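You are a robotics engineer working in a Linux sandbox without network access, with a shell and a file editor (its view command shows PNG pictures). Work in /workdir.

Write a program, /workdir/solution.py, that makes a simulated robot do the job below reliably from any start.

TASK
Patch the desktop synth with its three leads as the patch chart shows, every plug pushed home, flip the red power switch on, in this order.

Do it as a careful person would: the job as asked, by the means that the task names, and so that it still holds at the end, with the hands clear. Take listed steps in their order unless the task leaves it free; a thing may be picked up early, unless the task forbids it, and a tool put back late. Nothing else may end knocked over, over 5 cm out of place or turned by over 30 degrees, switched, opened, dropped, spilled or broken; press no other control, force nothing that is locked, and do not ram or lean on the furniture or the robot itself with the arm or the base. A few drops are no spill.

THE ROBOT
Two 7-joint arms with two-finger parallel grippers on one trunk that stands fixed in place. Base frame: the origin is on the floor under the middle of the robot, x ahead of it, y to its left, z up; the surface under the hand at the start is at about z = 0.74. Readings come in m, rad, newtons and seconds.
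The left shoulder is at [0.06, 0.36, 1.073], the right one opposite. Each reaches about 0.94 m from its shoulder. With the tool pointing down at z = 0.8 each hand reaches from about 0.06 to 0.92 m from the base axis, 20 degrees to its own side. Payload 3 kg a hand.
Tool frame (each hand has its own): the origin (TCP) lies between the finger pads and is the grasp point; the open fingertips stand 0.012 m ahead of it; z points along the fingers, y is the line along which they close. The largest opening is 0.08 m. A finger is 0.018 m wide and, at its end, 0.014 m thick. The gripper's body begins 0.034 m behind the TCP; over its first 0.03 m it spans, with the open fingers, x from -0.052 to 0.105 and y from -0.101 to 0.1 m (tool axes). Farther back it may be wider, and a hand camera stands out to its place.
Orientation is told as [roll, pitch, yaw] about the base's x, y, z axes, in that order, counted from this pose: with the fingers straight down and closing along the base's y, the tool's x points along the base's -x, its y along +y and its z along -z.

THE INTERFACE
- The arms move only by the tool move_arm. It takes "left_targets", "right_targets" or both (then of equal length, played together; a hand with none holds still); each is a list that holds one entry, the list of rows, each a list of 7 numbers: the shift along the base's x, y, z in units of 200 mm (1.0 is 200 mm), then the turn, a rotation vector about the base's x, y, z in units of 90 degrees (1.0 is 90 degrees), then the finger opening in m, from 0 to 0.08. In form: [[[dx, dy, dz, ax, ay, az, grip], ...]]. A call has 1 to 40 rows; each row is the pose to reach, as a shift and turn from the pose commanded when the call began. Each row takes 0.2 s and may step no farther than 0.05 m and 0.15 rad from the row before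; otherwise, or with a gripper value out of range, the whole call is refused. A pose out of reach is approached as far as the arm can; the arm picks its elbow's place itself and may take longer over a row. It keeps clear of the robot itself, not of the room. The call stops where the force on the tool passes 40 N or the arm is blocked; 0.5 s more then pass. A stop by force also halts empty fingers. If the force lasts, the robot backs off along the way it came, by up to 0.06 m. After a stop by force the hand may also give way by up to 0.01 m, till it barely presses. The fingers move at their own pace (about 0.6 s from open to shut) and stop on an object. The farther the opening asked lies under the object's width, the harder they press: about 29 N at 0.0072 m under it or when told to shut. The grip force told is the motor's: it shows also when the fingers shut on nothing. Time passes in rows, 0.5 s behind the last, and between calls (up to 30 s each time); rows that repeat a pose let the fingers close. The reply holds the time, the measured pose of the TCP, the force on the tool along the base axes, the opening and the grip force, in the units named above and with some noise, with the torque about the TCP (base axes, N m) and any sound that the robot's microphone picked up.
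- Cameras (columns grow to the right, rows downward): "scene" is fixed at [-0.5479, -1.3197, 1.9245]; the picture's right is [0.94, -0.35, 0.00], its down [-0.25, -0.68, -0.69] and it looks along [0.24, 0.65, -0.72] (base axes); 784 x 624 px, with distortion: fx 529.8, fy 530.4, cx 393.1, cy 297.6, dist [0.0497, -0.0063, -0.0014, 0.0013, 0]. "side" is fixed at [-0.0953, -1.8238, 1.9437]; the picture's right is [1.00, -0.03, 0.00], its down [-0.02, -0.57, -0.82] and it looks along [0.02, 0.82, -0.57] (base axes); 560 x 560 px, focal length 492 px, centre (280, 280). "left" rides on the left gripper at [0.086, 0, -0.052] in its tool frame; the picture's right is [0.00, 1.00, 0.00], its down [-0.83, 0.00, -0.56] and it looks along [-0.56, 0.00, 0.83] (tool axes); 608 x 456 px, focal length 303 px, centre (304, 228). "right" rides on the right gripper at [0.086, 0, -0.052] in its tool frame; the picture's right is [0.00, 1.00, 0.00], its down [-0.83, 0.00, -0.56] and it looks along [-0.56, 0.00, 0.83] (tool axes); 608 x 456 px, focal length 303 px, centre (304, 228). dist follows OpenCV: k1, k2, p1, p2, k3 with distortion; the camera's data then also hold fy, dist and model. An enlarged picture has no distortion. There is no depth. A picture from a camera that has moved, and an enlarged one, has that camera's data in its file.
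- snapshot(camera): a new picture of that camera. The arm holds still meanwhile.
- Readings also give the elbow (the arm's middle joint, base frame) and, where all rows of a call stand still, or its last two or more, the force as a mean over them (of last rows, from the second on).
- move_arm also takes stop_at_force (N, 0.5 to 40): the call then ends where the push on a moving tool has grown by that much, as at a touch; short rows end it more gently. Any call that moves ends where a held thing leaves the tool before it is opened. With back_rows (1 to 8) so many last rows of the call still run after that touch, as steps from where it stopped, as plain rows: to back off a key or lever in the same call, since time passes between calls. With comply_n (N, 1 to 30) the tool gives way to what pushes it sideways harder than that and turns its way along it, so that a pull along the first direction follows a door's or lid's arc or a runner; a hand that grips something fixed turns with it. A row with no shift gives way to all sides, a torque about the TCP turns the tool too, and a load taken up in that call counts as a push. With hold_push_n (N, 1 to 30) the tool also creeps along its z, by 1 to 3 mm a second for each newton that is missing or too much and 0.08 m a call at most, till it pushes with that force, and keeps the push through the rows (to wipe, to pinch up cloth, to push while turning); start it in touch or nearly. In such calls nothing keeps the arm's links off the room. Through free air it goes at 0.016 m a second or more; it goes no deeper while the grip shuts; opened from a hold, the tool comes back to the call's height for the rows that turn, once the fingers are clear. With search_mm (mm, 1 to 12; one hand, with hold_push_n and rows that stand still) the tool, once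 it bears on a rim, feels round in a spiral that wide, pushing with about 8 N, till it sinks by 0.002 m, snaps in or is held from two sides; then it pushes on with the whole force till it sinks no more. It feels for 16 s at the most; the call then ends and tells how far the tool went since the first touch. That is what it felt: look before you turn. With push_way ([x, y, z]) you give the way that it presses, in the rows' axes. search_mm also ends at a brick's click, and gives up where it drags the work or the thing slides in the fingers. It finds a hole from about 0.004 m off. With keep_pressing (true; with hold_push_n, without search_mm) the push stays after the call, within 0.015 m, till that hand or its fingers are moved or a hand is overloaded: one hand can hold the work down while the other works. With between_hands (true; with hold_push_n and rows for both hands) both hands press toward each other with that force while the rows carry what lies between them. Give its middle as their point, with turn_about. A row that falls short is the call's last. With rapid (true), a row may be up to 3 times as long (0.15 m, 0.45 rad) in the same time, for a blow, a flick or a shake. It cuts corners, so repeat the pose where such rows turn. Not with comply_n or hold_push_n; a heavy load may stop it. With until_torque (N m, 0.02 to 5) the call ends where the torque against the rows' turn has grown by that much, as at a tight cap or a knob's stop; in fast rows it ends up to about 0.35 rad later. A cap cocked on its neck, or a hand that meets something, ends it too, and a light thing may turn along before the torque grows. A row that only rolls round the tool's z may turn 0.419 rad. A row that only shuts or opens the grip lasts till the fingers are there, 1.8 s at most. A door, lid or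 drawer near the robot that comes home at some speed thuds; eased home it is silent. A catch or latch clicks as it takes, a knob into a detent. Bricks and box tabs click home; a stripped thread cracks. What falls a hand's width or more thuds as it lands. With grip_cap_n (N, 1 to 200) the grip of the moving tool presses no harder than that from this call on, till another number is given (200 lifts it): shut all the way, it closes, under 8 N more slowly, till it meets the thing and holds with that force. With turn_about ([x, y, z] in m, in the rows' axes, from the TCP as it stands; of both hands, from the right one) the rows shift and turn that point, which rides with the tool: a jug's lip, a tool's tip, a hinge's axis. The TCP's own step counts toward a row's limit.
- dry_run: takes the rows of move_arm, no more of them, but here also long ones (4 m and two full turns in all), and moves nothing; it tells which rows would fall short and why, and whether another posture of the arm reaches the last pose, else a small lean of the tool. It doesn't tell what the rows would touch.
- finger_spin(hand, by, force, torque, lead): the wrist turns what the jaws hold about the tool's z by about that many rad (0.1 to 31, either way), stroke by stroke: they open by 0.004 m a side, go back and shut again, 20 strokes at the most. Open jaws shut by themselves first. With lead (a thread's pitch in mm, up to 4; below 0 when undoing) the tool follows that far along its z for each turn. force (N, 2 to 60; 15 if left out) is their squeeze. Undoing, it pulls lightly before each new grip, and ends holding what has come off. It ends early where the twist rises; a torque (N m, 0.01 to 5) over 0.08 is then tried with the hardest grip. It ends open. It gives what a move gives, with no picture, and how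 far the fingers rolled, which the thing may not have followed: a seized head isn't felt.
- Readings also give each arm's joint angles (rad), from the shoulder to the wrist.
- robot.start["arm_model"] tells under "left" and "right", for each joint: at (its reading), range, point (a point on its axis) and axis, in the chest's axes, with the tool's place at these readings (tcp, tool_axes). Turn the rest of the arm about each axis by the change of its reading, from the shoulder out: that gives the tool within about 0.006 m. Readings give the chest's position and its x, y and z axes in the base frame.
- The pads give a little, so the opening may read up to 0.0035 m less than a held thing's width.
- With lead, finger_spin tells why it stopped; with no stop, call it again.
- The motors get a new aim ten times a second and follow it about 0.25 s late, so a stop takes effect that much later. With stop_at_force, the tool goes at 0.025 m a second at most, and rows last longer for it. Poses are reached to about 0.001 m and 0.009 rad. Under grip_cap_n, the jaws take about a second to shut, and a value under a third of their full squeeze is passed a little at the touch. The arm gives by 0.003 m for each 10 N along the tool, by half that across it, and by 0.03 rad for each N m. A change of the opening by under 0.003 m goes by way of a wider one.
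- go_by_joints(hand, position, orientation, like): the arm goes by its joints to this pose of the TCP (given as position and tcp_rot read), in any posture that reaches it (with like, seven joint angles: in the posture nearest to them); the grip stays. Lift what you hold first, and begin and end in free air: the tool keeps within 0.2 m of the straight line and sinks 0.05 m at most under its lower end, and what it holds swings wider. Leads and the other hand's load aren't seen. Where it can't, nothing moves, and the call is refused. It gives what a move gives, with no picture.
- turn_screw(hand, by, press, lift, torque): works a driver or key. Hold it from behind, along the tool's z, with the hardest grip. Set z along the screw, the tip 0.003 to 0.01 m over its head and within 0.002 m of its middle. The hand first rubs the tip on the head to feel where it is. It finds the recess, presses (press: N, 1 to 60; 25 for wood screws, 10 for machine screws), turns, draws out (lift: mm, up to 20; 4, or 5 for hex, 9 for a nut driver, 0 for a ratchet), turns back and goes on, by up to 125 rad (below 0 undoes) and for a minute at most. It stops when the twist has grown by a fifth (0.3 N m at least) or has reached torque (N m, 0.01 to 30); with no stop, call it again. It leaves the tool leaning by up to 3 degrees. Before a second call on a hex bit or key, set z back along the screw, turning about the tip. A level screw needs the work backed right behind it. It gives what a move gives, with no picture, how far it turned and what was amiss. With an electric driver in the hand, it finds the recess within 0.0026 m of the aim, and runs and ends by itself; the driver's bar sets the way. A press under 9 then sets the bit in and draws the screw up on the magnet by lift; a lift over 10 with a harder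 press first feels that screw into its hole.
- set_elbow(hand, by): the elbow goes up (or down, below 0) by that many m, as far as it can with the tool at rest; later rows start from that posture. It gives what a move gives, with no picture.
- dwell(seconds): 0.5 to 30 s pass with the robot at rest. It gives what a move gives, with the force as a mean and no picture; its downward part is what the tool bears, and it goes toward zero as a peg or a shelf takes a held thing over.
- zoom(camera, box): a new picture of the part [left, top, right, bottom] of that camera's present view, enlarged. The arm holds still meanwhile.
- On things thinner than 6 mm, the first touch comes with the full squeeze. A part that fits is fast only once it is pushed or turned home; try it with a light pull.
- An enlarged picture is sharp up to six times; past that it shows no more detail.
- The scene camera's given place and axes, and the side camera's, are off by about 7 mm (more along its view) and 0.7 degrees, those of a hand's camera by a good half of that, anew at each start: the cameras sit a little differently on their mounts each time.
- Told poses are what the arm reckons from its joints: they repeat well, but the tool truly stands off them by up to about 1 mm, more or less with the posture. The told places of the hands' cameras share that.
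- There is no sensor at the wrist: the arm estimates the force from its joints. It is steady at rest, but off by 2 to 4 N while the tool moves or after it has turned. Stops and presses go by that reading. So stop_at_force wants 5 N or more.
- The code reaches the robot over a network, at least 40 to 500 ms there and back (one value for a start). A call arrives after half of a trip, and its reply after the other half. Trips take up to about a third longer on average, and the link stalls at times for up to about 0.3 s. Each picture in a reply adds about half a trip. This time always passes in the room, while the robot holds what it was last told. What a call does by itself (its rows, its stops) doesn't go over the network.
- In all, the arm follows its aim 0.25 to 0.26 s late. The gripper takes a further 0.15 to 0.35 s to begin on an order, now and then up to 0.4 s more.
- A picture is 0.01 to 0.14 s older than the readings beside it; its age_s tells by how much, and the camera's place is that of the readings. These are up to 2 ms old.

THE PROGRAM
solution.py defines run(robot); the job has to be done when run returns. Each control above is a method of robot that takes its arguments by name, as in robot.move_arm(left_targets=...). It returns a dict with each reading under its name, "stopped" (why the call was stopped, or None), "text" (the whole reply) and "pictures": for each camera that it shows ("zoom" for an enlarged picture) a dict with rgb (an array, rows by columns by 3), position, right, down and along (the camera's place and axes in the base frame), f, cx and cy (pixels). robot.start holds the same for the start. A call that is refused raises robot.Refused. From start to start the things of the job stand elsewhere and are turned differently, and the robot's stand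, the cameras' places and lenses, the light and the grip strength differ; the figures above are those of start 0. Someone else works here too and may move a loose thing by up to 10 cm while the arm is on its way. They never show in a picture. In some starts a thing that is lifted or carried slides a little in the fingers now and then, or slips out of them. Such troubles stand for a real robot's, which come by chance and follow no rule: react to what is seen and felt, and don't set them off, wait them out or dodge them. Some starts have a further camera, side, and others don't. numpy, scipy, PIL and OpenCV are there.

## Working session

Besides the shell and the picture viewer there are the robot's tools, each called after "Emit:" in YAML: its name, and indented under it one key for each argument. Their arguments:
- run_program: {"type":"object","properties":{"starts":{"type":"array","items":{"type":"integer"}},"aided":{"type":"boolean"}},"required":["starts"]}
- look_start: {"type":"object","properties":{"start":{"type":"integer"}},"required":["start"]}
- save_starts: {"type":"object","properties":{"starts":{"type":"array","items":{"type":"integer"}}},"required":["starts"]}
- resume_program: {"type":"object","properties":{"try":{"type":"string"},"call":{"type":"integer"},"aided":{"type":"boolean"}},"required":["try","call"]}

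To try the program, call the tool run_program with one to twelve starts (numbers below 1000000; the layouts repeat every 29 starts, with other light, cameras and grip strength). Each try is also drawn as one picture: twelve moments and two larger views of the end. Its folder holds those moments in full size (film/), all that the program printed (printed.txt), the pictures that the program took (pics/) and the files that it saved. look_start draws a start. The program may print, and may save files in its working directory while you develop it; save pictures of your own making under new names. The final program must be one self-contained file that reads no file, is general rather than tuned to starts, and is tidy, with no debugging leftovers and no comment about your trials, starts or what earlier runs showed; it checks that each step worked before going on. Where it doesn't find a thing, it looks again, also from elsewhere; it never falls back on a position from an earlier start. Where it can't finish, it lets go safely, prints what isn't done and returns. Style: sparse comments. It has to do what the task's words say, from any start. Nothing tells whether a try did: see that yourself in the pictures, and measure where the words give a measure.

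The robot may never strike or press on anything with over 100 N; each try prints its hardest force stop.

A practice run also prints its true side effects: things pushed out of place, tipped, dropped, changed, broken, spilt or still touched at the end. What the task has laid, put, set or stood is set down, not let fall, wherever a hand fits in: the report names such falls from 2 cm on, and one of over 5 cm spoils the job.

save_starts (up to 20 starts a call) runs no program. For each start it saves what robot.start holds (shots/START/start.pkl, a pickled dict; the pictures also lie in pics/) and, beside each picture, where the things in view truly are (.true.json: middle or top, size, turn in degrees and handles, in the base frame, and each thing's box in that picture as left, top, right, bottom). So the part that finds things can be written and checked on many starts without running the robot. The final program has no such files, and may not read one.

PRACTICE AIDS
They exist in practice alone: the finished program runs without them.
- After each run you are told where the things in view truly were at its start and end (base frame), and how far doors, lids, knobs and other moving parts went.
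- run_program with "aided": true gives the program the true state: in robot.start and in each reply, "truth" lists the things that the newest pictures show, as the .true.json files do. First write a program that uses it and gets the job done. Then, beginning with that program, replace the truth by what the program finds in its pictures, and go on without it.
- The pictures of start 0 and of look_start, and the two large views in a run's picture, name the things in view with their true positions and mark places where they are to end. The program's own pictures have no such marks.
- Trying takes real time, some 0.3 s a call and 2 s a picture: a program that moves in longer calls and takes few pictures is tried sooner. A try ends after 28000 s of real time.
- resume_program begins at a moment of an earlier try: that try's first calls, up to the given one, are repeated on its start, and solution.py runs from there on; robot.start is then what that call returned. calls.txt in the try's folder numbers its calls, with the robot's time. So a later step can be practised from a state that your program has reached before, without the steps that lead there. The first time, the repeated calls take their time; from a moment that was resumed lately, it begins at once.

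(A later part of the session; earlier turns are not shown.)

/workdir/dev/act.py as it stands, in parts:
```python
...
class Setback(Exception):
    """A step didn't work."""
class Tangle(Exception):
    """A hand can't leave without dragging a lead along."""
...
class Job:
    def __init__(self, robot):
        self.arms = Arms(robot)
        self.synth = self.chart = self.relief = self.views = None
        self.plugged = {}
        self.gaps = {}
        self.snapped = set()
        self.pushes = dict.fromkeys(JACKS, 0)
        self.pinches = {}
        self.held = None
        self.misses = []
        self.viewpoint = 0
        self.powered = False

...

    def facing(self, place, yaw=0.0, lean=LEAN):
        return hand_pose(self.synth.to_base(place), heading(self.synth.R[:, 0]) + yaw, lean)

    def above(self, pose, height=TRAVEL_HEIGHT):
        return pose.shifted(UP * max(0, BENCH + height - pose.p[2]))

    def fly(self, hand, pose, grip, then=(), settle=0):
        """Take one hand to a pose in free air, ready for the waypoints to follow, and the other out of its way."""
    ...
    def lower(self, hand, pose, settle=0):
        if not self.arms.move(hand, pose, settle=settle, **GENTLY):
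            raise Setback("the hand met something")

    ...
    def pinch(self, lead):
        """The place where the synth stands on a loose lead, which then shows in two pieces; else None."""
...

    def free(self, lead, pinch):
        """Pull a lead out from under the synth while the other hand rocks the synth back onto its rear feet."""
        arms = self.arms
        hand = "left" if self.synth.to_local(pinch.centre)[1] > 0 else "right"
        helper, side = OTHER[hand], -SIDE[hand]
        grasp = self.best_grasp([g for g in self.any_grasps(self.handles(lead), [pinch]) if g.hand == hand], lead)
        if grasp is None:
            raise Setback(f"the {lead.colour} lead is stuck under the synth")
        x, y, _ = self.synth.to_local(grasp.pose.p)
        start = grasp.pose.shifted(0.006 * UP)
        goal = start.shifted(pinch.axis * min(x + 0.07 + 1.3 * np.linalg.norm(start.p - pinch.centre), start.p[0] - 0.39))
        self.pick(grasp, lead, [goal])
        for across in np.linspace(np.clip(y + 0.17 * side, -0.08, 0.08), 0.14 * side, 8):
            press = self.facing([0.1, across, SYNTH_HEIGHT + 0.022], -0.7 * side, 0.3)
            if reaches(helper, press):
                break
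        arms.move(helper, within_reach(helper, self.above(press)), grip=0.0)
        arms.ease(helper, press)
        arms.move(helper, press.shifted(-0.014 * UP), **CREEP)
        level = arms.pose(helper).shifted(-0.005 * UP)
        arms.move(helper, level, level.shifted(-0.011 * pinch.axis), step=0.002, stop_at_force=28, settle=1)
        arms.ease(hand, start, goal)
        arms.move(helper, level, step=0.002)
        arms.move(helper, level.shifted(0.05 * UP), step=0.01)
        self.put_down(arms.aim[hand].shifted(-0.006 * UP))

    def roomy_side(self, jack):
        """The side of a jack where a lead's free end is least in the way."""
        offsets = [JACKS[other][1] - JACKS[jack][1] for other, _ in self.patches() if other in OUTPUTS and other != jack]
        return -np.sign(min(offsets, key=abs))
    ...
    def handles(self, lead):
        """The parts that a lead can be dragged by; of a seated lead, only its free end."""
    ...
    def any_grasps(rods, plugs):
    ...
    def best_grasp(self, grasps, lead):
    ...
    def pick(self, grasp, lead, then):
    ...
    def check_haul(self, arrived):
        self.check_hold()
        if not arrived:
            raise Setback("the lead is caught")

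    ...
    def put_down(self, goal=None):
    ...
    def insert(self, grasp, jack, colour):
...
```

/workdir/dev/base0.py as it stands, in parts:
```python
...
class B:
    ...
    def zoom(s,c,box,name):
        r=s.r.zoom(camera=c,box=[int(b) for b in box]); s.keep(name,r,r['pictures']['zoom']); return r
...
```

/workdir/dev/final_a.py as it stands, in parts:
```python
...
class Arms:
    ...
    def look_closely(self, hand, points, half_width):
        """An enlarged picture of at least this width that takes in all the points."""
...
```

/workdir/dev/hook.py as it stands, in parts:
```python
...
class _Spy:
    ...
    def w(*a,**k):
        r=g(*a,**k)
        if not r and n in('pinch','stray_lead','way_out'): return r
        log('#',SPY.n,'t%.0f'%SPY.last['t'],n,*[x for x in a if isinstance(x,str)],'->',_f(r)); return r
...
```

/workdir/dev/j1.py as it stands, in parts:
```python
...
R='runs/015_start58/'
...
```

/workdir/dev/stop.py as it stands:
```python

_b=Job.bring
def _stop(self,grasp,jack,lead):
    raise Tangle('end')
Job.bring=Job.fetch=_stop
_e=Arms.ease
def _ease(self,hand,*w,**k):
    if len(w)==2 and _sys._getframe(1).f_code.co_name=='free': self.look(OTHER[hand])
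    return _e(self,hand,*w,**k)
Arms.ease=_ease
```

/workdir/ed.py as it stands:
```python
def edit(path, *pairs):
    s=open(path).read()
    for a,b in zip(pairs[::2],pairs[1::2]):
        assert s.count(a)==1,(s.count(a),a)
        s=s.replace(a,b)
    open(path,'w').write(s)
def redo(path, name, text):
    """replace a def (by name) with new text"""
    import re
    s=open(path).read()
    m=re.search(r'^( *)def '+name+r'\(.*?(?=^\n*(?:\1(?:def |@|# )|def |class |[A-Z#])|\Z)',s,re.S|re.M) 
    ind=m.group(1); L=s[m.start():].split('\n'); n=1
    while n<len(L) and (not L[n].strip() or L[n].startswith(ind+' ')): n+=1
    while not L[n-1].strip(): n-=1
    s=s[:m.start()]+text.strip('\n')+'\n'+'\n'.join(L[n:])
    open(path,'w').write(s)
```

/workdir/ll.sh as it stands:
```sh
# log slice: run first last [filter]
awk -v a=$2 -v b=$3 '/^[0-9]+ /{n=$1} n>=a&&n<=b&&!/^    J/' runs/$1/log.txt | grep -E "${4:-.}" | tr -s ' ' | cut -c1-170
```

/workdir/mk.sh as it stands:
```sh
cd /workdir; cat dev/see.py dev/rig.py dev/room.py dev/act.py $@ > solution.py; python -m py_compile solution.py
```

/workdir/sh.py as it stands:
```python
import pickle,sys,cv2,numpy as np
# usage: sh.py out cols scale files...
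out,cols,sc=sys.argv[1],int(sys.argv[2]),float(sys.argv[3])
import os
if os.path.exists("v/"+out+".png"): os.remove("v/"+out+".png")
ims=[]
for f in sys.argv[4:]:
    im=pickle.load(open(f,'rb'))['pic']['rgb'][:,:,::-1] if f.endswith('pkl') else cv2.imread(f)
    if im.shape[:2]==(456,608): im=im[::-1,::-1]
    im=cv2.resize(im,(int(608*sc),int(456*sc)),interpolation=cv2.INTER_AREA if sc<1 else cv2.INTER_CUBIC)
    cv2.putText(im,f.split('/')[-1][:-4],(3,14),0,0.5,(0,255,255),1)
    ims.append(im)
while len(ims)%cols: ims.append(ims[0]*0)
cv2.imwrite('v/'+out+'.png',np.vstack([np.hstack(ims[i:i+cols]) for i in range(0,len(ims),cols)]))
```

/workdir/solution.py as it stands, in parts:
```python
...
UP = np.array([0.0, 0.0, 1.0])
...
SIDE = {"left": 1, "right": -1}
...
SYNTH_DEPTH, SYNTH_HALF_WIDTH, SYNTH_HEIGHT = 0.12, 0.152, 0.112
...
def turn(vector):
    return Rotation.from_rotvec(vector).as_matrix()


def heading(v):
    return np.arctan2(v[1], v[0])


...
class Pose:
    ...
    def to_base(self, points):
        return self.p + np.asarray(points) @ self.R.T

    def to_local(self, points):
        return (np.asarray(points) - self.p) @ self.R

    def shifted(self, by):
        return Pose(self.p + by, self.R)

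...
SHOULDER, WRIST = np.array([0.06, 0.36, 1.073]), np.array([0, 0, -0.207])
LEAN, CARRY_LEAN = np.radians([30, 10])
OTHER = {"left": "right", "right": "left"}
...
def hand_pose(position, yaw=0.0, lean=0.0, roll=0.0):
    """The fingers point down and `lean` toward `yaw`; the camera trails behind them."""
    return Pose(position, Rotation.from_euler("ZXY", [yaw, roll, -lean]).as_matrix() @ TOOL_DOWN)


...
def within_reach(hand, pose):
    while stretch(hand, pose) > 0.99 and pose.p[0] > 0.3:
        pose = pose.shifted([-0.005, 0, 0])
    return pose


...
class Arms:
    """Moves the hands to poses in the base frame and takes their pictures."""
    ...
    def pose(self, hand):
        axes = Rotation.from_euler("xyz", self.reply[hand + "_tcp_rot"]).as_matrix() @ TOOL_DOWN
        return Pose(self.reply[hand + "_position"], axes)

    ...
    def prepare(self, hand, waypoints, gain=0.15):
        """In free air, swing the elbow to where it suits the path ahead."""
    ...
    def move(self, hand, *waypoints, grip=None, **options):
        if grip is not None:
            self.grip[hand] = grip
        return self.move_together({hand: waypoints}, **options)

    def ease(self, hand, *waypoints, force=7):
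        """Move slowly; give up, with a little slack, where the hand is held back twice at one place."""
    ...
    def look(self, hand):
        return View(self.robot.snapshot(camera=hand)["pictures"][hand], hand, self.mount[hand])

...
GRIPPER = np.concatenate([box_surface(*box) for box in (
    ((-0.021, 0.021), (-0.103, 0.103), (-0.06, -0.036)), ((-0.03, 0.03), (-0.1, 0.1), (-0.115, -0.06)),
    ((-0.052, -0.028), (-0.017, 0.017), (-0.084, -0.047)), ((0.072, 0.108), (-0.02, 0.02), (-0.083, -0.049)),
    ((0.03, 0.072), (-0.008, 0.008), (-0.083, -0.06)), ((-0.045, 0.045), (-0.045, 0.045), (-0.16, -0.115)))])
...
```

```bash
cd /workdir && cp dev/act.py dev/act_027.py && python - <<'E'
from ed import *
redo('dev/act.py','free','''
    def free(self, lead, pinch):
        """Draw a lead out from under the synth while the other hand tilts the synth onto its rear feet."""
        arms = self.arms
        hand = "left" if self.synth.to_local(pinch.centre)[1] > 0 else "right"
        helper, side = OTHER[hand], -SIDE[hand]
        grasp = self.best_grasp([g for g in self.any_grasps(self.handles(lead), [pinch]) if g.hand == hand], lead)
        if grasp is None or self.tilts > 3:
            raise Setback(f"the {lead.colour} lead is stuck under the synth")
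        start = grasp.pose.shifted(0.006 * UP)
        root = pinch.centre + UP * (start.p[2] - pinch.centre[2])
        outward, length = turn(0.4 * side * UP) @ pinch.axis, np.linalg.norm(start.p - root)
        ready = Pose(root + 0.9 * length * outward, start.R)
        goal = ready.shifted(outward * min(0.07 + 0.3 * length, ready.p[0] - 0.39))
        self.pick(grasp, lead, [ready, goal])
        self.check_haul(arms.ease(hand, start, ready))
        touch = self.facing([-0.015, 0.06 * side, SYNTH_HEIGHT - 0.006], lean=0.6, roll=-0.45 * side)
        before = touch.shifted(0.015 * pinch.axis)
        arms.prepare(helper, [self.above(before), before, touch])
        self.check_haul(arms.move(helper, within_reach(helper, self.above(before)), grip=0.0))
        self.lower(helper, before, settle=2)
        self.tilts += 1
        if arms.move(helper, touch, touch.shifted((0.008 + 0.002 * self.tilts) * (1.2 * UP - pinch.axis)), step=0.002,
                     stop_at_force=20):
            arms.ease(hand, goal)
        arms.move(helper, touch, before, step=0.002)
        arms.ease(helper, self.above(before.shifted(0.06 * side * self.synth.R[:, 1])))
        self.put_down(arms.aim[hand].shifted(-0.006 * UP))
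''')
edit('dev/act.py','''    def facing(self, place, yaw=0.0, lean=LEAN):
        return hand_pose(self.synth.to_base(place), heading(self.synth.R[:, 0]) + yaw, lean)''','''    def facing(self, place, yaw=0.0, lean=LEAN, roll=0.0):
        return hand_pose(self.synth.to_base(place), heading(self.synth.R[:, 0]) + yaw, lean, roll)''',
'''        self.pinches = {}
''','''        self.pinches = {}
        self.tilts = 0
''')
open('dev/stop.py','w').write('''

_b=Job.bring
def _stop(self,grasp,jack,lead):
    raise Tangle('end')
Job.bring=Job.fetch=_stop
_e=Arms.ease
def _ease(self,hand,*w,**k):
    fr=_sys._getframe(1)
    if fr.f_code.co_name=='free' and w[0] is fr.f_locals['goal']:
        P=self.robot.start['pictures']['scene']; d=SPY.job.synth.to_base([0,0,0.1])-P['position']
        u,v=np.array([d@P['right'],d@P['down']])/(d@P['along'])*P['f']+[P['cx'],P['cy']]
        self.robot.zoom(camera='scene',box=[int(u-90),int(v-70),int(u+90),int(v+70)])
        self.look(OTHER[hand]); self.look(hand)
    return _e(self,hand,*w,**k)
Arms.ease=_ease
_fr=Job.free
def _free(self,*a):
    if self.tilts>1: raise Tangle('end2')
    _fr(self,*a)
Job.free=_free
''')
E
sh mk.sh dev/hook.py dev/stop.py; python - <<'E'
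import sys; sys.path.insert(0,'/workdir')
import os; os.chdir('/tmp')
from solution import *
for side in (1,-1):
    p=hand_pose([0,0,0],0,0.6,-0.45*side); print(side,p.to_base(WRIST)*1000, (turn(0.4*side*UP)@[-1,0,0])*10)
    tips=p.to_base([[x,y,0.012] for x in(-.009,.009) for y in(-.014,.014)]); print(tips*1000)
    g=p.to_base(GRIPPER); print(g[g[:,0]>0.0][:,2].min(), g[:,2].min())
E
```

```text
1 [-116.9   74.3  153.8] [-9.2 -3.9  0. ]
[[ 14.2 -14.7   1.7]
 [ 14.2  10.5 -10.4]
 [ -0.7 -19.1  -7.4]
 [ -0.7   6.1 -19.6]]
0.044821268964211146 -0.028724336008266835
-1 [-116.9  -74.3  153.8] [-9.2  3.9  0. ]
[[ 14.2 -10.5 -10.4]
 [ 14.2  14.7   1.7]
 [ -0.7  -6.1 -19.6]
 [ -0.7  19.1  -7.4]]
0.044821268964211146 -0.028724336008266835
```

Emit:
run_program:
  starts: [20,49,328,322]
  aided: true

```text
start 20: the program ran to its end; ended at 205 s after 90 calls; force stops 0; side effects: none; picture: runs/028_start20/film.png
truly, at the start (base frame, m): yellow synth lead middle [0.747, -0.309, 0.743]; yellow synth plug middle [0.865, -0.297, 0.747], turned -95.0 degrees; yellow synth plug middle [0.862, -0.339, 0.747], turned -95.0 degrees; green synth lead middle [0.661, -0.157, 0.743]; green synth plug middle [0.576, -0.074, 0.747], turned 35.0 degrees; green synth plug middle [0.611, -0.05, 0.747], turned 35.0 degrees; purple synth lead middle [0.564, 0.169, 0.743]; purple synth plug middle [0.683, 0.175, 0.747], turned -97.0 degrees; purple synth plug middle [0.677, 0.133, 0.747], turned -97.0 degrees; red power switch middle [0.728, -0.186, 0.857], turned to -14.0 degrees (shut -14.0, open 14.0); desktop synth tune knob middle [0.763, 0.031, 0.86], turned to -20.0 degrees (shut -140.0, open 140.0); desktop synth speed knob middle [0.76, -0.024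, 0.86], turned to 40.0 degrees (shut -140.0, open 140.0); desktop synth volume knob middle [0.758, -0.079, 0.86], turned to -60.0 degrees (shut -140.0, open 140.0); thumb nut middle [0.656, -0.537, 0.892], turned -90.0 degrees; desktop synth cutoff knob middle [0.755, -0.131, 0.861], turned to 75.0 degrees (shut -140.0, open 140.0)
truly, at the end (base frame, m): yellow synth lead middle [0.747, -0.309, 0.743]; yellow synth plug middle [0.865, -0.297, 0.747], turned -95.0 degrees; yellow synth plug middle [0.862, -0.339, 0.747], turned -95.0 degrees; green synth lead middle [0.545, -0.188, 0.744]; green synth plug middle [0.386, -0.161, 0.747], turned 35.0 degrees; green synth plug middle [0.655, -0.054, 0.747], turned -28.0 degrees; purple synth lead middle [0.564, 0.169, 0.743]; purple synth plug middle [0.683, 0.175, 0.747], turned -97.0 degrees; purple synth plug middle [0.677, 0.133, 0.747], turned -97.0 degrees; red power switch middle [0.704, -0.174, 0.856], turned to -14.0 degrees (shut -14.0, open 14.0); desktop synth cutoff knob middle [0.738, -0.123, 0.86], turned to 75.0 degrees (shut -140.0, open 140.0); desktop synth volume knob middle [0.747, -0.072, 0.86], turned to -60.0 degrees (shut -140.0, open 140.0); desktop synth tune knob middle [0.765, 0.036, 0.86], turned to -20.0 degrees (shut -140.0, open 140.0); desktop synth speed knob middle [0.756, -0.018, 0.86], turned to 40.0 degrees (shut -140.0, open 140.0); desktop synth middle [0.741, -0.071, 0.797], turned -100.0 degrees; thumb nut middle [0.656, -0.537, 0.892], turned -90.0 degrees
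truly, parts that move: red power switch turns from -14 (shut) to 14 (open) degrees: -14 at the start, -14 to -14 on the way, -14 at the end; desktop synth tune knob turns from -140 (shut) to 140 (open) degrees: -20 at the start, -20 to -20 on the way, -20 at the end; desktop synth speed knob turns from -140 (shut) to 140 (open) degrees: 40 at the start, 40 to 40 on the way, 40 at the end; desktop synth volume knob turns from -140 (shut) to 140 (open) degrees: -60 at the start, -60 to -60 on the way, -60 at the end; desktop synth cutoff knob turns from -140 (shut) to 140 (open) degrees: 75 at the start, 75 to 75 on the way, 75 at the end
Stopped: end
Not done: the green plug in LFO OUT, the yellow plug in OSC OUT, the purple plug in FILTER OUT, the green plug in FILTER CUTOFF, the purple plug in AMP IN, the yellow plug in FILTER IN, the power switch

start 49: the program ran to its end; ended at 307 s after 125 calls; force stops 0; side effects: none; picture: runs/028_start49/film.png
truly, at the start (base frame, m): yellow synth lead middle [0.747, -0.309, 0.743]; yellow synth plug middle [0.865, -0.297, 0.747], turned -95.0 degrees; yellow synth plug middle [0.862, -0.339, 0.747], turned -95.0 degrees; green synth lead middle [0.661, -0.157, 0.743]; green synth plug middle [0.576, -0.074, 0.747], turned 35.0 degrees; green synth plug middle [0.611, -0.05, 0.747], turned 35.0 degrees; purple synth lead middle [0.564, 0.169, 0.743]; purple synth plug middle [0.683, 0.175, 0.747], turned -97.0 degrees; purple synth plug middle [0.677, 0.133, 0.747], turned -97.0 degrees; red power switch middle [0.728, -0.186, 0.857], turned to -14.0 degrees (shut -14.0, open 14.0); desktop synth tune knob middle [0.763, 0.031, 0.86], turned to -20.0 degrees (shut -140.0, open 140.0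); desktop synth speed knob middle [0.76, -0.024, 0.86], turned to 40.0 degrees (shut -140.0, open 140.0); thumb nut middle [0.656, -0.537, 0.892], turned -90.0 degrees; desktop synth volume knob middle [0.758, -0.079, 0.86], turned to -60.0 degrees (shut -140.0, open 140.0); desktop synth cutoff knob middle [0.755, -0.131, 0.861], turned to 75.0 degrees (shut -140.0, open 140.0); valve guard middle [0.656, -0.605, 0.859], turned -90.0 degrees
truly, at the end (base frame, m): yellow synth lead middle [0.747, -0.309, 0.743]; yellow synth plug middle [0.865, -0.297, 0.747], turned -95.0 degrees; yellow synth plug middle [0.862, -0.339, 0.747], turned -95.0 degrees; green synth lead middle [0.629, -0.156, 0.748]; green synth plug middle [0.477, -0.126, 0.747], turned 52.0 degrees; green synth plug middle [0.643, -0.038, 0.748], turned 25.0 degrees; purple synth lead middle [0.564, 0.169, 0.743]; purple synth plug middle [0.683, 0.175, 0.747], turned -97.0 degrees; purple synth plug middle [0.677, 0.133, 0.747], turned -97.0 degrees; red power switch middle [0.701, -0.173, 0.857], turned to -14.0 degrees (shut -14.0, open 14.0); desktop synth cutoff knob middle [0.736, -0.122, 0.861], turned to 75.0 degrees (shut -140.0, open 140.0); desktop synth volume knob middle [0.746, -0.071, 0.86], turned to -60.0 degrees (shut -140.0, open 140.0); desktop synth speed knob middle [0.756, -0.017, 0.86], turned to 40.0 degrees (shut -140.0, open 140.0); desktop synth tune knob middle [0.767, 0.037, 0.86], turned to -20.0 degrees (shut -140.0, open 140.0); desktop synth middle [0.74, -0.07, 0.797], turned -101.0 degrees
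truly, parts that move: red power switch turns from -14 (shut) to 14 (open) degrees: -14 at the start, -14 to -14 on the way, -14 at the end; desktop synth tune knob turns from -140 (shut) to 140 (open) degrees: -20 at the start, -20 to -20 on the way, -20 at the end; desktop synth speed knob turns from -140 (shut) to 140 (open) degrees: 40 at the start, 40 to 40 on the way, 40 at the end; desktop synth volume knob turns from -140 (shut) to 140 (open) degrees: -60 at the start, -60 to -60 on the way, -60 at the end; desktop synth cutoff knob turns from -140 (shut) to 140 (open) degrees: 75 at the start, 75 to 75 on the way, 75 at the end
Stopped: end2
Not done: the green plug in LFO OUT, the yellow plug in OSC OUT, the purple plug in FILTER OUT, the green plug in FILTER CUTOFF, the purple plug in AMP IN, the yellow plug in FILTER IN, the power switch

start 328: the program ran to its end; ended at 131 s after 57 calls; force stops 0; side effects: none; picture: runs/028_start328/film.png
truly, at the start (base frame, m): yellow synth lead middle [0.654, -0.315, 0.743]; yellow synth plug middle [0.742, -0.272, 0.747], turned -49.0 degrees; yellow synth plug middle [0.77, -0.303, 0.747], turned -49.0 degrees; green synth lead middle [0.66, -0.159, 0.743]; green synth plug middle [0.588, -0.064, 0.747], turned 27.0 degrees; green synth plug middle [0.625, -0.045, 0.747], turned 27.0 degrees; purple synth lead middle [0.617, 0.219, 0.743]; purple synth plug middle [0.73, 0.255, 0.747], turned -83.0 degrees; purple synth plug middle [0.735, 0.213, 0.747], turned -83.0 degrees; red power switch middle [0.724, -0.122, 0.857], turned to -14.0 degrees (shut -14.0, open 14.0); thumb nut middle [0.606, -0.487, 0.892], turned -90.0 degrees; desktop synth tune knob middle [0.784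, 0.089, 0.86], turned to -20.0 degrees (shut -140.0, open 140.0); desktop synth speed knob middle [0.775, 0.035, 0.86], turned to 40.0 degrees (shut -140.0, open 140.0); desktop synth volume knob middle [0.766, -0.02, 0.86], turned to -60.0 degrees (shut -140.0, open 140.0); valve guard middle [0.606, -0.555, 0.859], turned -90.0 degrees; desktop synth cutoff knob middle [0.758, -0.071, 0.86], turned to 75.0 degrees (shut -140.0, open 140.0)
truly, at the end (base frame, m): yellow synth lead middle [0.653, -0.316, 0.743]; yellow synth plug middle [0.742, -0.278, 0.747], turned -50.0 degrees; yellow synth plug middle [0.77, -0.303, 0.747], turned -49.0 degrees; green synth lead middle [0.582, -0.269, 0.745]; green synth plug middle [0.452, -0.219, 0.747], turned 52.0 degrees; green synth plug middle [0.617, -0.13, 0.747], turned -3.0 degrees; purple synth lead middle [0.617, 0.219, 0.743]; purple synth plug middle [0.73, 0.255, 0.747], turned -83.0 degrees; purple synth plug middle [0.735, 0.213, 0.747], turned -83.0 degrees; red power switch middle [0.725, -0.121, 0.856], turned to -14.0 degrees (shut -14.0, open 14.0); thumb nut middle [0.606, -0.487, 0.892], turned -90.0 degrees; desktop synth cutoff knob middle [0.76, -0.07, 0.86], turned to 75.0 degrees (shut -140.0, open 140.0); desktop synth tune knob middle [0.79, 0.089, 0.86], turned to -20.0 degrees (shut -140.0, open 140.0); desktop synth speed knob middle [0.78, 0.035, 0.86], turned to 40.0 degrees (shut -140.0, open 140.0); desktop synth volume knob middle [0.769, -0.019, 0.86], turned to -60.0 degrees (shut -140.0, open 140.0); scrap tray middle [0.62, -0.376, 0.754], turned -88.0 degrees
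truly, parts that move: red power switch turns from -14 (shut) to 14 (open) degrees: -14 at the start, -14 to -14 on the way, -14 at the end; desktop synth tune knob turns from -140 (shut) to 140 (open) degrees: -20 at the start, -20 to -20 on the way, -20 at the end; desktop synth speed knob turns from -140 (shut) to 140 (open) degrees: 40 at the start, 40 to 40 on the way, 40 at the end; desktop synth volume knob turns from -140 (shut) to 140 (open) degrees: -60 at the start, -60 to -60 on the way, -60 at the end; desktop synth cutoff knob turns from -140 (shut) to 140 (open) degrees: 75 at the start, 75 to 75 on the way, 75 at the end
Stopped: end
Not done: the green plug in LFO OUT, the yellow plug in OSC OUT, the purple plug in FILTER OUT, the green plug in FILTER CUTOFF, the purple plug in AMP IN, the yellow plug in FILTER IN, the power switch

start 322: the program ran to its end; ended at 43 s after 24 calls; force stops 0; side effects: none; picture: runs/028_start322/film.png
truly, at the start (base frame, m): yellow synth lead middle [0.614, -0.26, 0.743]; yellow synth plug middle [0.712, -0.202, 0.747], turned -60.0 degrees; yellow synth plug middle [0.733, -0.238, 0.747], turned -60.0 degrees; green synth lead middle [0.608, -0.085, 0.743]; green synth plug middle [0.533, 0.007, 0.747], turned 29.0 degrees; green synth plug middle [0.569, 0.027, 0.747], turned 29.0 degrees; purple synth lead middle [0.791, 0.228, 0.743]; purple synth plug middle [0.883, 0.304, 0.747], turned -60.0 degrees; purple synth plug middle [0.904, 0.268, 0.747], turned -60.0 degrees; red power switch middle [0.762, -0.07, 0.856], turned to -14.0 degrees (shut -14.0, open 14.0); desktop synth tune knob middle [0.802, 0.145, 0.861], turned to -20.0 degrees (shut -140.0, open 140.0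); desktop synth speed knob middle [0.798, 0.09, 0.86], turned to 40.0 degrees (shut -140.0, open 140.0); desktop synth volume knob middle [0.794, 0.035, 0.86], turned to -60.0 degrees (shut -140.0, open 140.0); thumb nut middle [0.656, -0.437, 0.892], turned -90.0 degrees; desktop synth cutoff knob middle [0.791, -0.016, 0.86], turned to 75.0 degrees (shut -140.0, open 140.0); desktop synth middle [0.788, 0.036, 0.797], turned -94.0 degrees
truly, at the end (base frame, m): yellow synth lead middle [0.614, -0.26, 0.743]; yellow synth plug middle [0.712, -0.202, 0.747], turned -60.0 degrees; yellow synth plug middle [0.733, -0.238, 0.747], turned -60.0 degrees; green synth lead middle [0.608, -0.085, 0.743]; green synth plug middle [0.533, 0.007, 0.747], turned 29.0 degrees; green synth plug middle [0.569, 0.027, 0.747], turned 29.0 degrees; purple synth lead middle [0.791, 0.228, 0.743]; purple synth plug middle [0.883, 0.304, 0.747], turned -60.0 degrees; purple synth plug middle [0.904, 0.268, 0.747], turned -60.0 degrees; red power switch middle [0.762, -0.07, 0.856], turned to -14.0 degrees (shut -14.0, open 14.0); thumb nut middle [0.656, -0.437, 0.892], turned -90.0 degrees; desktop synth tune knob middle [0.802, 0.145, 0.861], turned to -20.0 degrees (shut -140.0, open 140.0); desktop synth speed knob middle [0.798, 0.09, 0.86], turned to 40.0 degrees (shut -140.0, open 140.0); valve guard middle [0.656, -0.505, 0.859], turned -90.0 degrees; desktop synth volume knob middle [0.794, 0.035, 0.86], turned to -60.0 degrees (shut -140.0, open 140.0); valve middle [0.656, -0.479, 0.828], turned -90.0 degrees
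truly, parts that move: red power switch turns from -14 (shut) to 14 (open) degrees: -14 at the start, -14 to -14 on the way, -14 at the end; desktop synth tune knob turns from -140 (shut) to 140 (open) degrees: -20 at the start, -20 to -20 on the way, -20 at the end; desktop synth speed knob turns from -140 (shut) to 140 (open) degrees: 40 at the start, 40 to 40 on the way, 40 at the end; desktop synth volume knob turns from -140 (shut) to 140 (open) degrees: -60 at the start, -60 to -60 on the way, -60 at the end; desktop synth cutoff knob turns from -140 (shut) to 140 (open) degrees: 75 at the start, 75 to 75 on the way, 75 at the end
Stopped: end
Not done: the green plug in LFO OUT, the yellow plug in OSC OUT, the purple plug in FILTER OUT, the green plug in FILTER CUTOFF, the purple plug in AMP IN, the yellow plug in FILTER IN, the power switch
```

```bash
cd /workdir && sh ll.sh 028_start49 30 90 'free|T |pinch' | grep -v 'red pow' | cut -c1-130 | head -90; ls runs/028_start49/*.pkl | xargs -n1 basename | tr '\n' ' '
```

```text
30 t67 pick<free r [584. -87.3 753.2] [ -0.1 -5.9 -54.7] F [0.4, -1.3, -0.1] w13.7
 T green s [([0.575, -0.074, 0.747], 125.0, 0), ([0.611, -0.05, 0.747], 125.0, 0)]
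31 t69 pick<free r [584. -87.3 753.1] [ -0.1 -5.9 -54.7] F [0.3, -1.3, -0.2] w12.7
32 t70 _ease<free r [586.3 -89.5 759.7] [ -0.1 -5.9 -54.8] F [-0.2, 0.8, -0.1] w12.7
 T green s [([0.578, -0.076, 0.753], 125.0, 0), ([0.611, -0.05, 0.747], 125.0, 0)]
33 t76 _ease<free r [ 575.4 -211.2 759.8] [ -0.1 -5.9 -54.8] F [-0.7, 1.7, 0.6] w12.7
 T green s [([0.567, -0.198, 0.753], 125.0, 0), ([0.611, -0.05, 0.747], 125.0, 0)]
35 t84 free<_free l [662.3 -13. 959.7] [-30.2 -30.6 13.7] F [1.4, -0.3, 0.2] w0.0
36 t90 free<_free l [662.2 -13.8 845.8] [-30.3 -30.5 13.7] F [-0.3, -0.2, -0.2] w0.0
37 t94 free<_free l [681.4 -15.6 857.2] [-30. -30.2 13.7] F [-14.1, 1.1, 0.8] w0.0
 T green s [([0.566, -0.198, 0.753], 125.0, 0), ([0.61, -0.049, 0.747], 121.0, 0)]
 T desktop [([0.752, -0.079, 0.798], -3.0, -89)]
38 zoom scene _ease<free
39 snapshot left _ease<free
40 snapshot right _ease<free
41 t100 _ease<free r [ 527.5 -229.7 760.9] [ 0.1 -5.9 -54.5] F [4.4, 1.1, -1.6] w12.7
# 41 _ease<free !! ["stopped in row 13 (right hand): the force on the tool changed by as much as was asked; the commanded pose now
 T green s [([0.519, -0.216, 0.754], 126.0, 0), ([0.611, -0.051, 0.747], 126.0, 0)]
 T desktop [([0.752, -0.078, 0.797], -3.0, -90)]
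42 t101 _ease<free r [ 539.7 -224.5 758.8] [ -0.1 -5.9 -54.7] F [0.7, 0.5, -0.9] w12.7
 T green s [([0.531, -0.211, 0.752], 125.0, 0), ([0.611, -0.051, 0.747], 126.0, 0)]
43 t103 _ease<free r [ 525.4 -229.7 759.6] [ 0.1 -5.8 -54.6] F [3.7, 0.9, -1.1] w12.7
# 43 _ease<free !! ["stopped in row 6 (right hand): the force on the tool changed by as much as was asked; the commanded pose now 
 T green s [([0.516, -0.217, 0.753], 125.0, 0), ([0.611, -0.051, 0.747], 126.0, 0)]
 T desktop [([0.751, -0.078, 0.797], -4.0, -90)]
44 t104 _ease<free r [ 538.5 -225.6 758.6] [ -0.1 -5.7 -54.8] F [0.4, 0.3, -0.6] w12.7
 T green s [([0.53, -0.212, 0.752], 125.0, 0), ([0.611, -0.051, 0.747], 126.0, 0)]
45 t108 free<_free l [656.4 -14.2 845.3] [-30. -30.2 13.8] F [-0.6, 0.0, 1.1] w0.0
46 t114 _ease<free l [658.9 45.4 958.8] [-30. -30.2 13.7] F [2.3, -1.3, -0.9] w0.0
 T green s [([0.53, -0.212, 0.788], 125.0, 0), ([0.611, -0.051, 0.747], 126.0, 0)]
50 t121 put_down<free r [ 539. -224.6 771.4] [ -0.1 -5.7 -54.8] F [-0.1, -0.2, 0.5] w12.6
 T green s [([0.53, -0.211, 0.765], 125.0, 0), ([0.611, -0.051, 0.747], 126.0, 0)]
51 t124 put_down<free r [ 538.7 -224.3 755.3] [ -0.1 -5.7 -54.8] F [-0.1, 1.2, -0.2] w12.6
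 T green s [([0.53, -0.211, 0.749], 125.0, 0), ([0.61, -0.051, 0.747], 126.0, 0)]
 T green s [([0.506, -0.2, 0.747], 147.0, 0), ([0.61, -0.051, 0.747], 126.0, 0)]
 T green s [([0.507, -0.2, 0.747], 147.0, 0), ([0.61, -0.051, 0.747], 126.0, 0)]
# 59 t141 pinch -> R[-2, -94, 2]-180/-0
65 t163 pick<free r [ 626.8 -234.1 753.5] [-0.2 -5.5 12. ] F [-0.7, -0.4, -0.1] w4.7
 T green s [([0.506, -0.199, 0.747], 148.0, 0), ([0.61, -0.051, 0.747], 126.0, 0)]
66 t165 pick<free r [ 626.8 -234.1 753.5] [-0.2 -5.5 12. ] F [-0.8, -0.3, 0.1] w3.9
67 t166 _ease<free r [ 627.1 -234. 759.1] [-0.2 -5.5 12. ] F [1.3, 0.0, -1.9] w3.9
 T green s [([0.506, -0.199, 0.747], 148.0, -1), ([0.61, -0.052, 0.747], 126.0, 0)]
68 t168 _ease<free r [ 622.8 -221.8 759.6] [-0.3 -5.8 11.9] F [2.9, 1.1, -1.1] w3.9
# 68 _ease<free !! ["stopped in row 5 (right hand): the force on the tool changed by as much as was asked; the commanded pose now 
 T green s [([0.502, -0.186, 0.747], 148.0, -2), ([0.61, -0.052, 0.747], 126.0, 0)]
69 t169 _ease<free r [ 625.5 -234.1 759.1] [ 0.3 -5.5 12. ] F [6.6, 2.1, -1.5] w3.9
 T green s [([0.51, -0.187, 0.747], 140.0, -2), ([0.61, -0.051, 0.747], 126.0, 0)]
70 t172 _ease<free r [ 607.5 -193.9 759.7] [ 0.2 -5.5 11.8] F [6.6, -0.6, -0.6] w3.9
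 T green s [([0.488, -0.156, 0.747], 146.0, -2), ([0.61, -0.051, 0.747], 126.0, 0)]
 T desktop [([0.744, -0.075, 0.797], -7.0, -90)]
71 t176 free<_free l [663.3 -9.9 959.7] [-30.4 -30.5 13.1] F [0.5, 0.4, -1.7] w0.0
72 t182 free<_free l [663.6 -10.5 858.9] [-30.5 -30.5 13.1] F [0.5, -1.1, 1.6] w0.0
# 72 free<_free !! ['stopped in row 22 (left hand): the arm was blocked (arm near the other arm); the commanded pose is now the me
 T green s [([0.488, -0.155, 0.747], 146.0, -2), ([0.61, -0.051, 0.747], 126.0, 0)]
# 72 SETBACK the hand met something free<_free
 T green s [([0.491, -0.155, 0.753], 146.0, -16), ([0.611, -0.05, 0.747], 130.0, 0)]
 T desktop [([0.74, -0.072, 0.797], -9.0, -90)]
 T green s [([0.49, -0.154, 0.748], 148.0, -8), ([0.611, -0.05, 0.747], 130.0, 0)]
 T green s [([0.493, -0.152, 0.754], 146.0, -17), ([0.611, -0.05, 0.747], 130.0, 0)]
 T desktop [([0.739, -0.072, 0.797], -9.0, -90)]
 T green s [([0.49, -0.151, 0.749], 147.0, -10), ([0.611, -0.05, 0.747], 130.0, 0)]
 T desktop [([0.739, -0.071, 0.797], -9.0, -90)]
 T green s [([0.49, -0.151, 0.748], 147.0, -8), ([0.611, -0.05, 0.747], 130.0, 0)]
 T green s [([0.489, -0.152, 0.747], 143.0, 0), ([0.611, -0.05, 0.747], 130.0, 0)]
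 T green s [([0.485, -0.15, 0.747], 142.0, 0), ([0.611, -0.05, 0.747], 130.0, 0)]
# 87 t211 pinch -> R[0, -97, 2]180/0
p002.pkl p003.pkl p005.pkl p007.pkl p009.pkl p012.pkl p014.pkl p016.pkl p019.pkl p022.pkl p023.pkl p024.pkl p027.pkl p038.pkl p039.pkl p040.pkl p057.pkl p058.pkl p059.pkl p062.pkl p085.pkl p086.pkl p087.pkl p090.pkl p102.pkl p103.pkl p104.pkl p123.pkl p124.pkl p125.pkl 
```

```bash
cd /workdir && python sh.py a 3 1 runs/028_start49/p0{38,39,40}.pkl; sh ll.sh 028_start20 32 46 'free|T desk|T red' | cut -c1-130;  sh ll.sh 028_start328 32 46 'free|T desk|T red' | cut -c1-130; sh ll.sh 028_start49 36 38 'T red'; sed -n 48,56p runs/028_start49/calls.txt | cut -c1-300
```

```text
32 t61 _ease<free r [562. -52.5 759.5] [ -0.2 -5.6 125.2] F [0.5, -1.4, -1.6] w5.1
33 t68 _ease<free r [ 546.6 -214.1 759.4] [ -0.2 -5.7 125.3] F [1.2, -0.5, 0.4] w5.1
35 t74 free<_free l [665. -12.6 961. ] [-29.9 -30.2 13.9] F [-0.7, -2.2, -0.2] w0.0
36 t81 free<_free l [664. -13.5 845.6] [-29.9 -30.2 13.9] F [0.3, 1.4, -1.5] w0.0
37 t85 free<_free l [683.9 -16.1 856.4] [-30.1 -30.3 13.6] F [-12.8, 1.3, -0.6] w0.0
 T desktop [([0.754, -0.078, 0.798], -4.0, -89)]
 T red pow [([0.729, -0.185, 0.857], 0, 0)]
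38 zoom scene _ease<free
39 snapshot left _ease<free
40 snapshot right _ease<free
41 t88 _ease<free r [ 500. -231.2 759.7] [ -0.6 -5.7 125.9] F [2.6, 0.6, -3.2] w5.1
# 41 _ease<free !! ["stopped in row 13 (right hand): the force on the tool changed by as much as was asked; the commanded pose now
 T desktop [([0.754, -0.078, 0.797], -4.0, -90)]
42 t90 _ease<free r [ 513.2 -226.4 759.6] [ 0.1 -5.8 125.1] F [0.5, -0.7, -2.0] w5.1
43 t92 _ease<free r [ 491.6 -234.2 761. ] [ -0.6 -5.6 126.2] F [3.7, 3.1, -1.1] w5.1
# 43 _ease<free !! ["stopped in row 7 (right hand): the force on the tool changed by as much as was asked; the commanded pose now 
 T desktop [([0.752, -0.077, 0.797], -4.0, -90)]
 T red pow [([0.726, -0.184, 0.857], 0, 0)]
44 t93 _ease<free r [ 503.9 -229.5 759.2] [ 0.1 -5.7 124.9] F [0.0, 0.5, -1.1] w5.1
 T desktop [([0.752, -0.077, 0.797], -5.0, -90)]
 T red pow [([0.725, -0.183, 0.857], 0, 0)]
45 t97 free<_free l [658.5 -15.2 844.8] [-30.1 -30.3 13.7] F [-0.5, 1.0, 0.5] w0.0
46 t102 _ease<free l [661. 44.7 958.5] [-30.1 -30.3 13.6] F [-1.8, -2.0, -0.2] w0.0
32 t65 _ease<free r [576.1 -43.4 759.3] [ -0.3 -5.8 117.1] F [1.0, 2.0, -2.6] w5.3
33 t71 _ease<free r [ 552.2 -177.7 759.2] [ -0.3 -5.8 117.1] F [0.4, 0.9, 0.8] w5.3
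36 t78 free<_free l [680.4 56.6 959.4] [-30.2 -30.4 7.3] F [-3.3, 0.4, -0.1] w0.0
37 t84 free<_free l [680.6 56.5 845.8] [-30.3 -30.4 7.3] F [0.9, -1.5, 1.7] w0.0
38 t88 free<_free l [700.8 51.3 856.5] [-30.2 -30. 7.1] F [-12.8, 2.2, -3.2] w0.0
 T desktop [([0.763, -0.018, 0.797], -11.0, -90)]
 T red pow [([0.725, -0.121, 0.856], 0, 0)]
39 zoom scene _ease<free
40 snapshot left _ease<free
41 snapshot right _ease<free
42 t94 _ease<free r [ 441.3 -205.3 759.5] [ -0.3 -5.8 117.1] F [2.7, -0.6, 0.4] w5.3
43 t98 free<_free l [680.2 55.7 846. ] [-30.3 -30.4 7.3] F [1.5, 0.2, -2.5] w0.0
44 t104 _ease<free l [689.9 114.6 959.9] [-30.3 -30.4 7.3] F [-1.1, -0.5, -0.2] w0.0
 T red pow [([0.729, -0.186, 0.857], 0, 0)]
48 118.1 s move_arm
49 119.2 s move_arm
50 121.1 s move_arm
51 124.2 s move_arm
52 125.7 s move_arm
53 127.2 s move_arm
54 129.1 s move_arm
55 137.8 s move_arm
56 140.7 s move_arm
```

View /workdir/v/a.png

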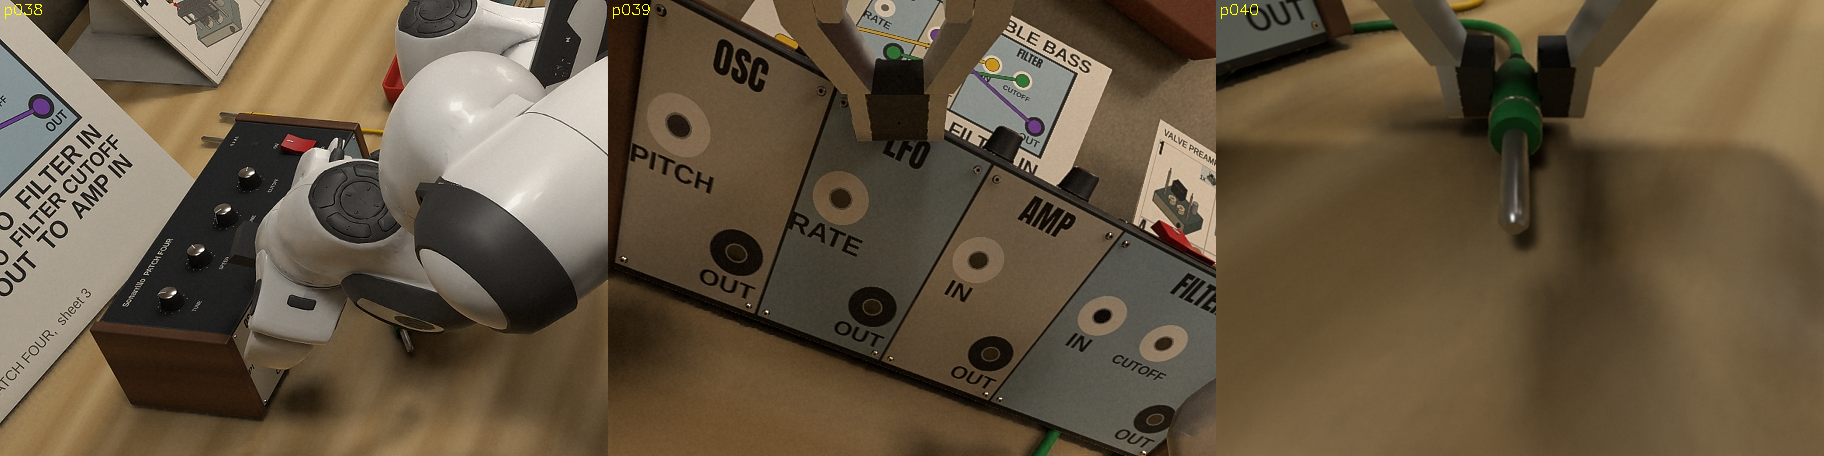

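```bash
cd /workdir && cat > dev/x1.py <<'E'


def _probe(self,lead,pinch):
    arms=self.arms
    self.fly('right',self.facing([-0.05,-0.11,0.2],0,0.6),0.08)
    self.lower('right',self.facing([-0.04,-0.11,0.09],0,0.9),settle=2)
    self.lower('right',self.facing([-0.04,-0.11,0.095],0,1.2),settle=2)
    arms.look('right'); arms.look_closely('right',self.synth.to_base([0,-0.11,0.0]),0.06)
    self.lower('right',self.facing([-0.04,-0.2,0.12],0.7,0.9),settle=2)
    self.lower('right',self.facing([-0.01,-0.2,0.095],0.7,0.95),settle=2)
    arms.look('right'); arms.look_closely('right',self.synth.to_base([0.01,-0.15,0.0]),0.05)
    raise Tangle('end')
Job.free=_probe
E
sh mk.sh dev/hook.py dev/x1.py; ls runs/028_start20/*.pkl | tail -5; sh ll.sh 028_start20 58 80 'free|T desk|pinch' | cut -c1-130
```

```text
runs/028_start20/p073.pkl
runs/028_start20/p074.pkl
runs/028_start20/p088.pkl
runs/028_start20/p089.pkl
runs/028_start20/p090.pkl
# 59 t127 pinch -> R[-2, -83, 2]-180/-0
65 t146 pick<free r [ 628.6 -243.9 753.5] [ 0.1 -5.8 23.9] F [1.0, -0.2, -0.3] w4.6
66 t147 pick<free r [ 628.6 -243.8 753.4] [ 0.1 -5.8 23.9] F [0.7, -0.4, -0.1] w3.7
67 t148 _ease<free r [ 628.2 -242.2 759. ] [ 0.1 -5.8 23.9] F [1.4, -0.3, -1.7] w3.7
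68 t152 _ease<free r [ 597.3 -186.3 759.4] [-0.1 -6.1 23.7] F [5.7, -1.4, 0.1] w3.7
 T desktop [([0.741, -0.071, 0.797], -10.0, -90)]
69 t156 free<_free l [666.4 -9.1 959.7] [-30.3 -30.6 12. ] F [-1.0, -1.6, -0.3] w0.0
70 t162 free<_free l [666.6 -9.5 846.2] [-30.3 -30.7 12. ] F [0.1, 1.1, -0.5] w0.0
71 t166 free<_free l [687.7 -11.9 858.2] [-30.2 -30.2 11.4] F [-10.8, 1.9, 0.5] w0.0
 T desktop [([0.747, -0.072, 0.803], -10.0, -83)]
72 zoom scene _ease<free
 T desktop [([0.748, -0.072, 0.803], -10.0, -83)]
73 snapshot left _ease<free
74 snapshot right _ease<free
75 t171 _ease<free r [ 498.6 -215.9 759.7] [ 0. -5.8 23.9] F [1.4, 0.4, -0.3] w3.5
76 t176 free<_free l [666.8 -9.4 845.4] [-30.3 -30.5 12. ] F [-0.2, 1.2, 0.1] w0.0
 T desktop [([0.741, -0.071, 0.797], -10.0, -90)]
77 t181 _ease<free l [671.2 50.5 959.7] [-30.3 -30.5 12. ] F [1.1, -2.8, 0.1] w0.0
```

Emit:
run_program:
  starts: [20]
  aided: true

```text
start 20: the program ran to its end; ended at 62 s after 33 calls; force stops 0; side effects: none; picture: runs/029_start20/film.png
truly, at the start (base frame, m): yellow synth lead middle [0.747, -0.309, 0.743]; yellow synth plug middle [0.865, -0.297, 0.747], turned -95.0 degrees; yellow synth plug middle [0.862, -0.339, 0.747], turned -95.0 degrees; green synth lead middle [0.661, -0.157, 0.743]; green synth plug middle [0.576, -0.074, 0.747], turned 35.0 degrees; green synth plug middle [0.611, -0.05, 0.747], turned 35.0 degrees; purple synth lead middle [0.564, 0.169, 0.743]; purple synth plug middle [0.683, 0.175, 0.747], turned -97.0 degrees; purple synth plug middle [0.677, 0.133, 0.747], turned -97.0 degrees; red power switch middle [0.728, -0.186, 0.857], turned to -14.0 degrees (shut -14.0, open 14.0); desktop synth tune knob middle [0.763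, 0.031, 0.86], turned to -20.0 degrees (shut -140.0, open 140.0); desktop synth speed knob middle [0.76, -0.024, 0.86], turned to 40.0 degrees (shut -140.0, open 140.0); desktop synth volume knob middle [0.758, -0.079, 0.86], turned to -60.0 degrees (shut -140.0, open 140.0); thumb nut middle [0.656, -0.537, 0.892], turned -90.0 degrees; desktop synth cutoff knob middle [0.755, -0.131, 0.861], turned to 75.0 degrees (shut -140.0, open 140.0)
truly, at the end (base frame, m): yellow synth lead middle [0.747, -0.309, 0.743]; yellow synth plug middle [0.865, -0.297, 0.747], turned -95.0 degrees; yellow synth plug middle [0.862, -0.339, 0.747], turned -95.0 degrees; green synth lead middle [0.661, -0.157, 0.743]; green synth plug middle [0.576, -0.074, 0.747], turned 35.0 degrees; green synth plug middle [0.611, -0.05, 0.747], turned 35.0 degrees; purple synth lead middle [0.564, 0.169, 0.743]; purple synth plug middle [0.683, 0.175, 0.747], turned -97.0 degrees; purple synth plug middle [0.677, 0.133, 0.747], turned -97.0 degrees; red power switch middle [0.728, -0.186, 0.857], turned to -14.0 degrees (shut -14.0, open 14.0); desktop synth cutoff knob middle [0.755, -0.131, 0.861], turned to 75.0 degrees (shut -140.0, open 140.0); scrap tray middle [0.67, -0.425, 0.754], turned -88.0 degrees; desktop synth middle [0.751, -0.079, 0.797], turned -93.0 degrees; desktop synth volume knob middle [0.758, -0.079, 0.86], turned to -60.0 degrees (shut -140.0, open 140.0); desktop synth speed knob middle [0.76, -0.024, 0.86], turned to 40.0 degrees (shut -140.0, open 140.0); thumb nut middle [0.656, -0.537, 0.892], turned -90.0 degrees
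truly, parts that move: red power switch turns from -14 (shut) to 14 (open) degrees: -14 at the start, -14 to -14 on the way, -14 at the end; desktop synth tune knob turns from -140 (shut) to 140 (open) degrees: -20 at the start, -20 to -20 on the way, -20 at the end; desktop synth speed knob turns from -140 (shut) to 140 (open) degrees: 40 at the start, 40 to 40 on the way, 40 at the end; desktop synth volume knob turns from -140 (shut) to 140 (open) degrees: -60 at the start, -60 to -60 on the way, -60 at the end; desktop synth cutoff knob turns from -140 (shut) to 140 (open) degrees: 75 at the start, 75 to 75 on the way, 75 at the end
Stopped: end
Not done: the green plug in LFO OUT, the yellow plug in OSC OUT, the purple plug in FILTER OUT, the green plug in FILTER CUTOFF, the purple plug in AMP IN, the yellow plug in FILTER IN, the power switch
```

```bash
cd /workdir && python sh.py a 2 1.4 runs/029_start20/p0{29,33}.pkl runs/028_start20/p0{73,90}.pkl
```

```text
(no output)
```

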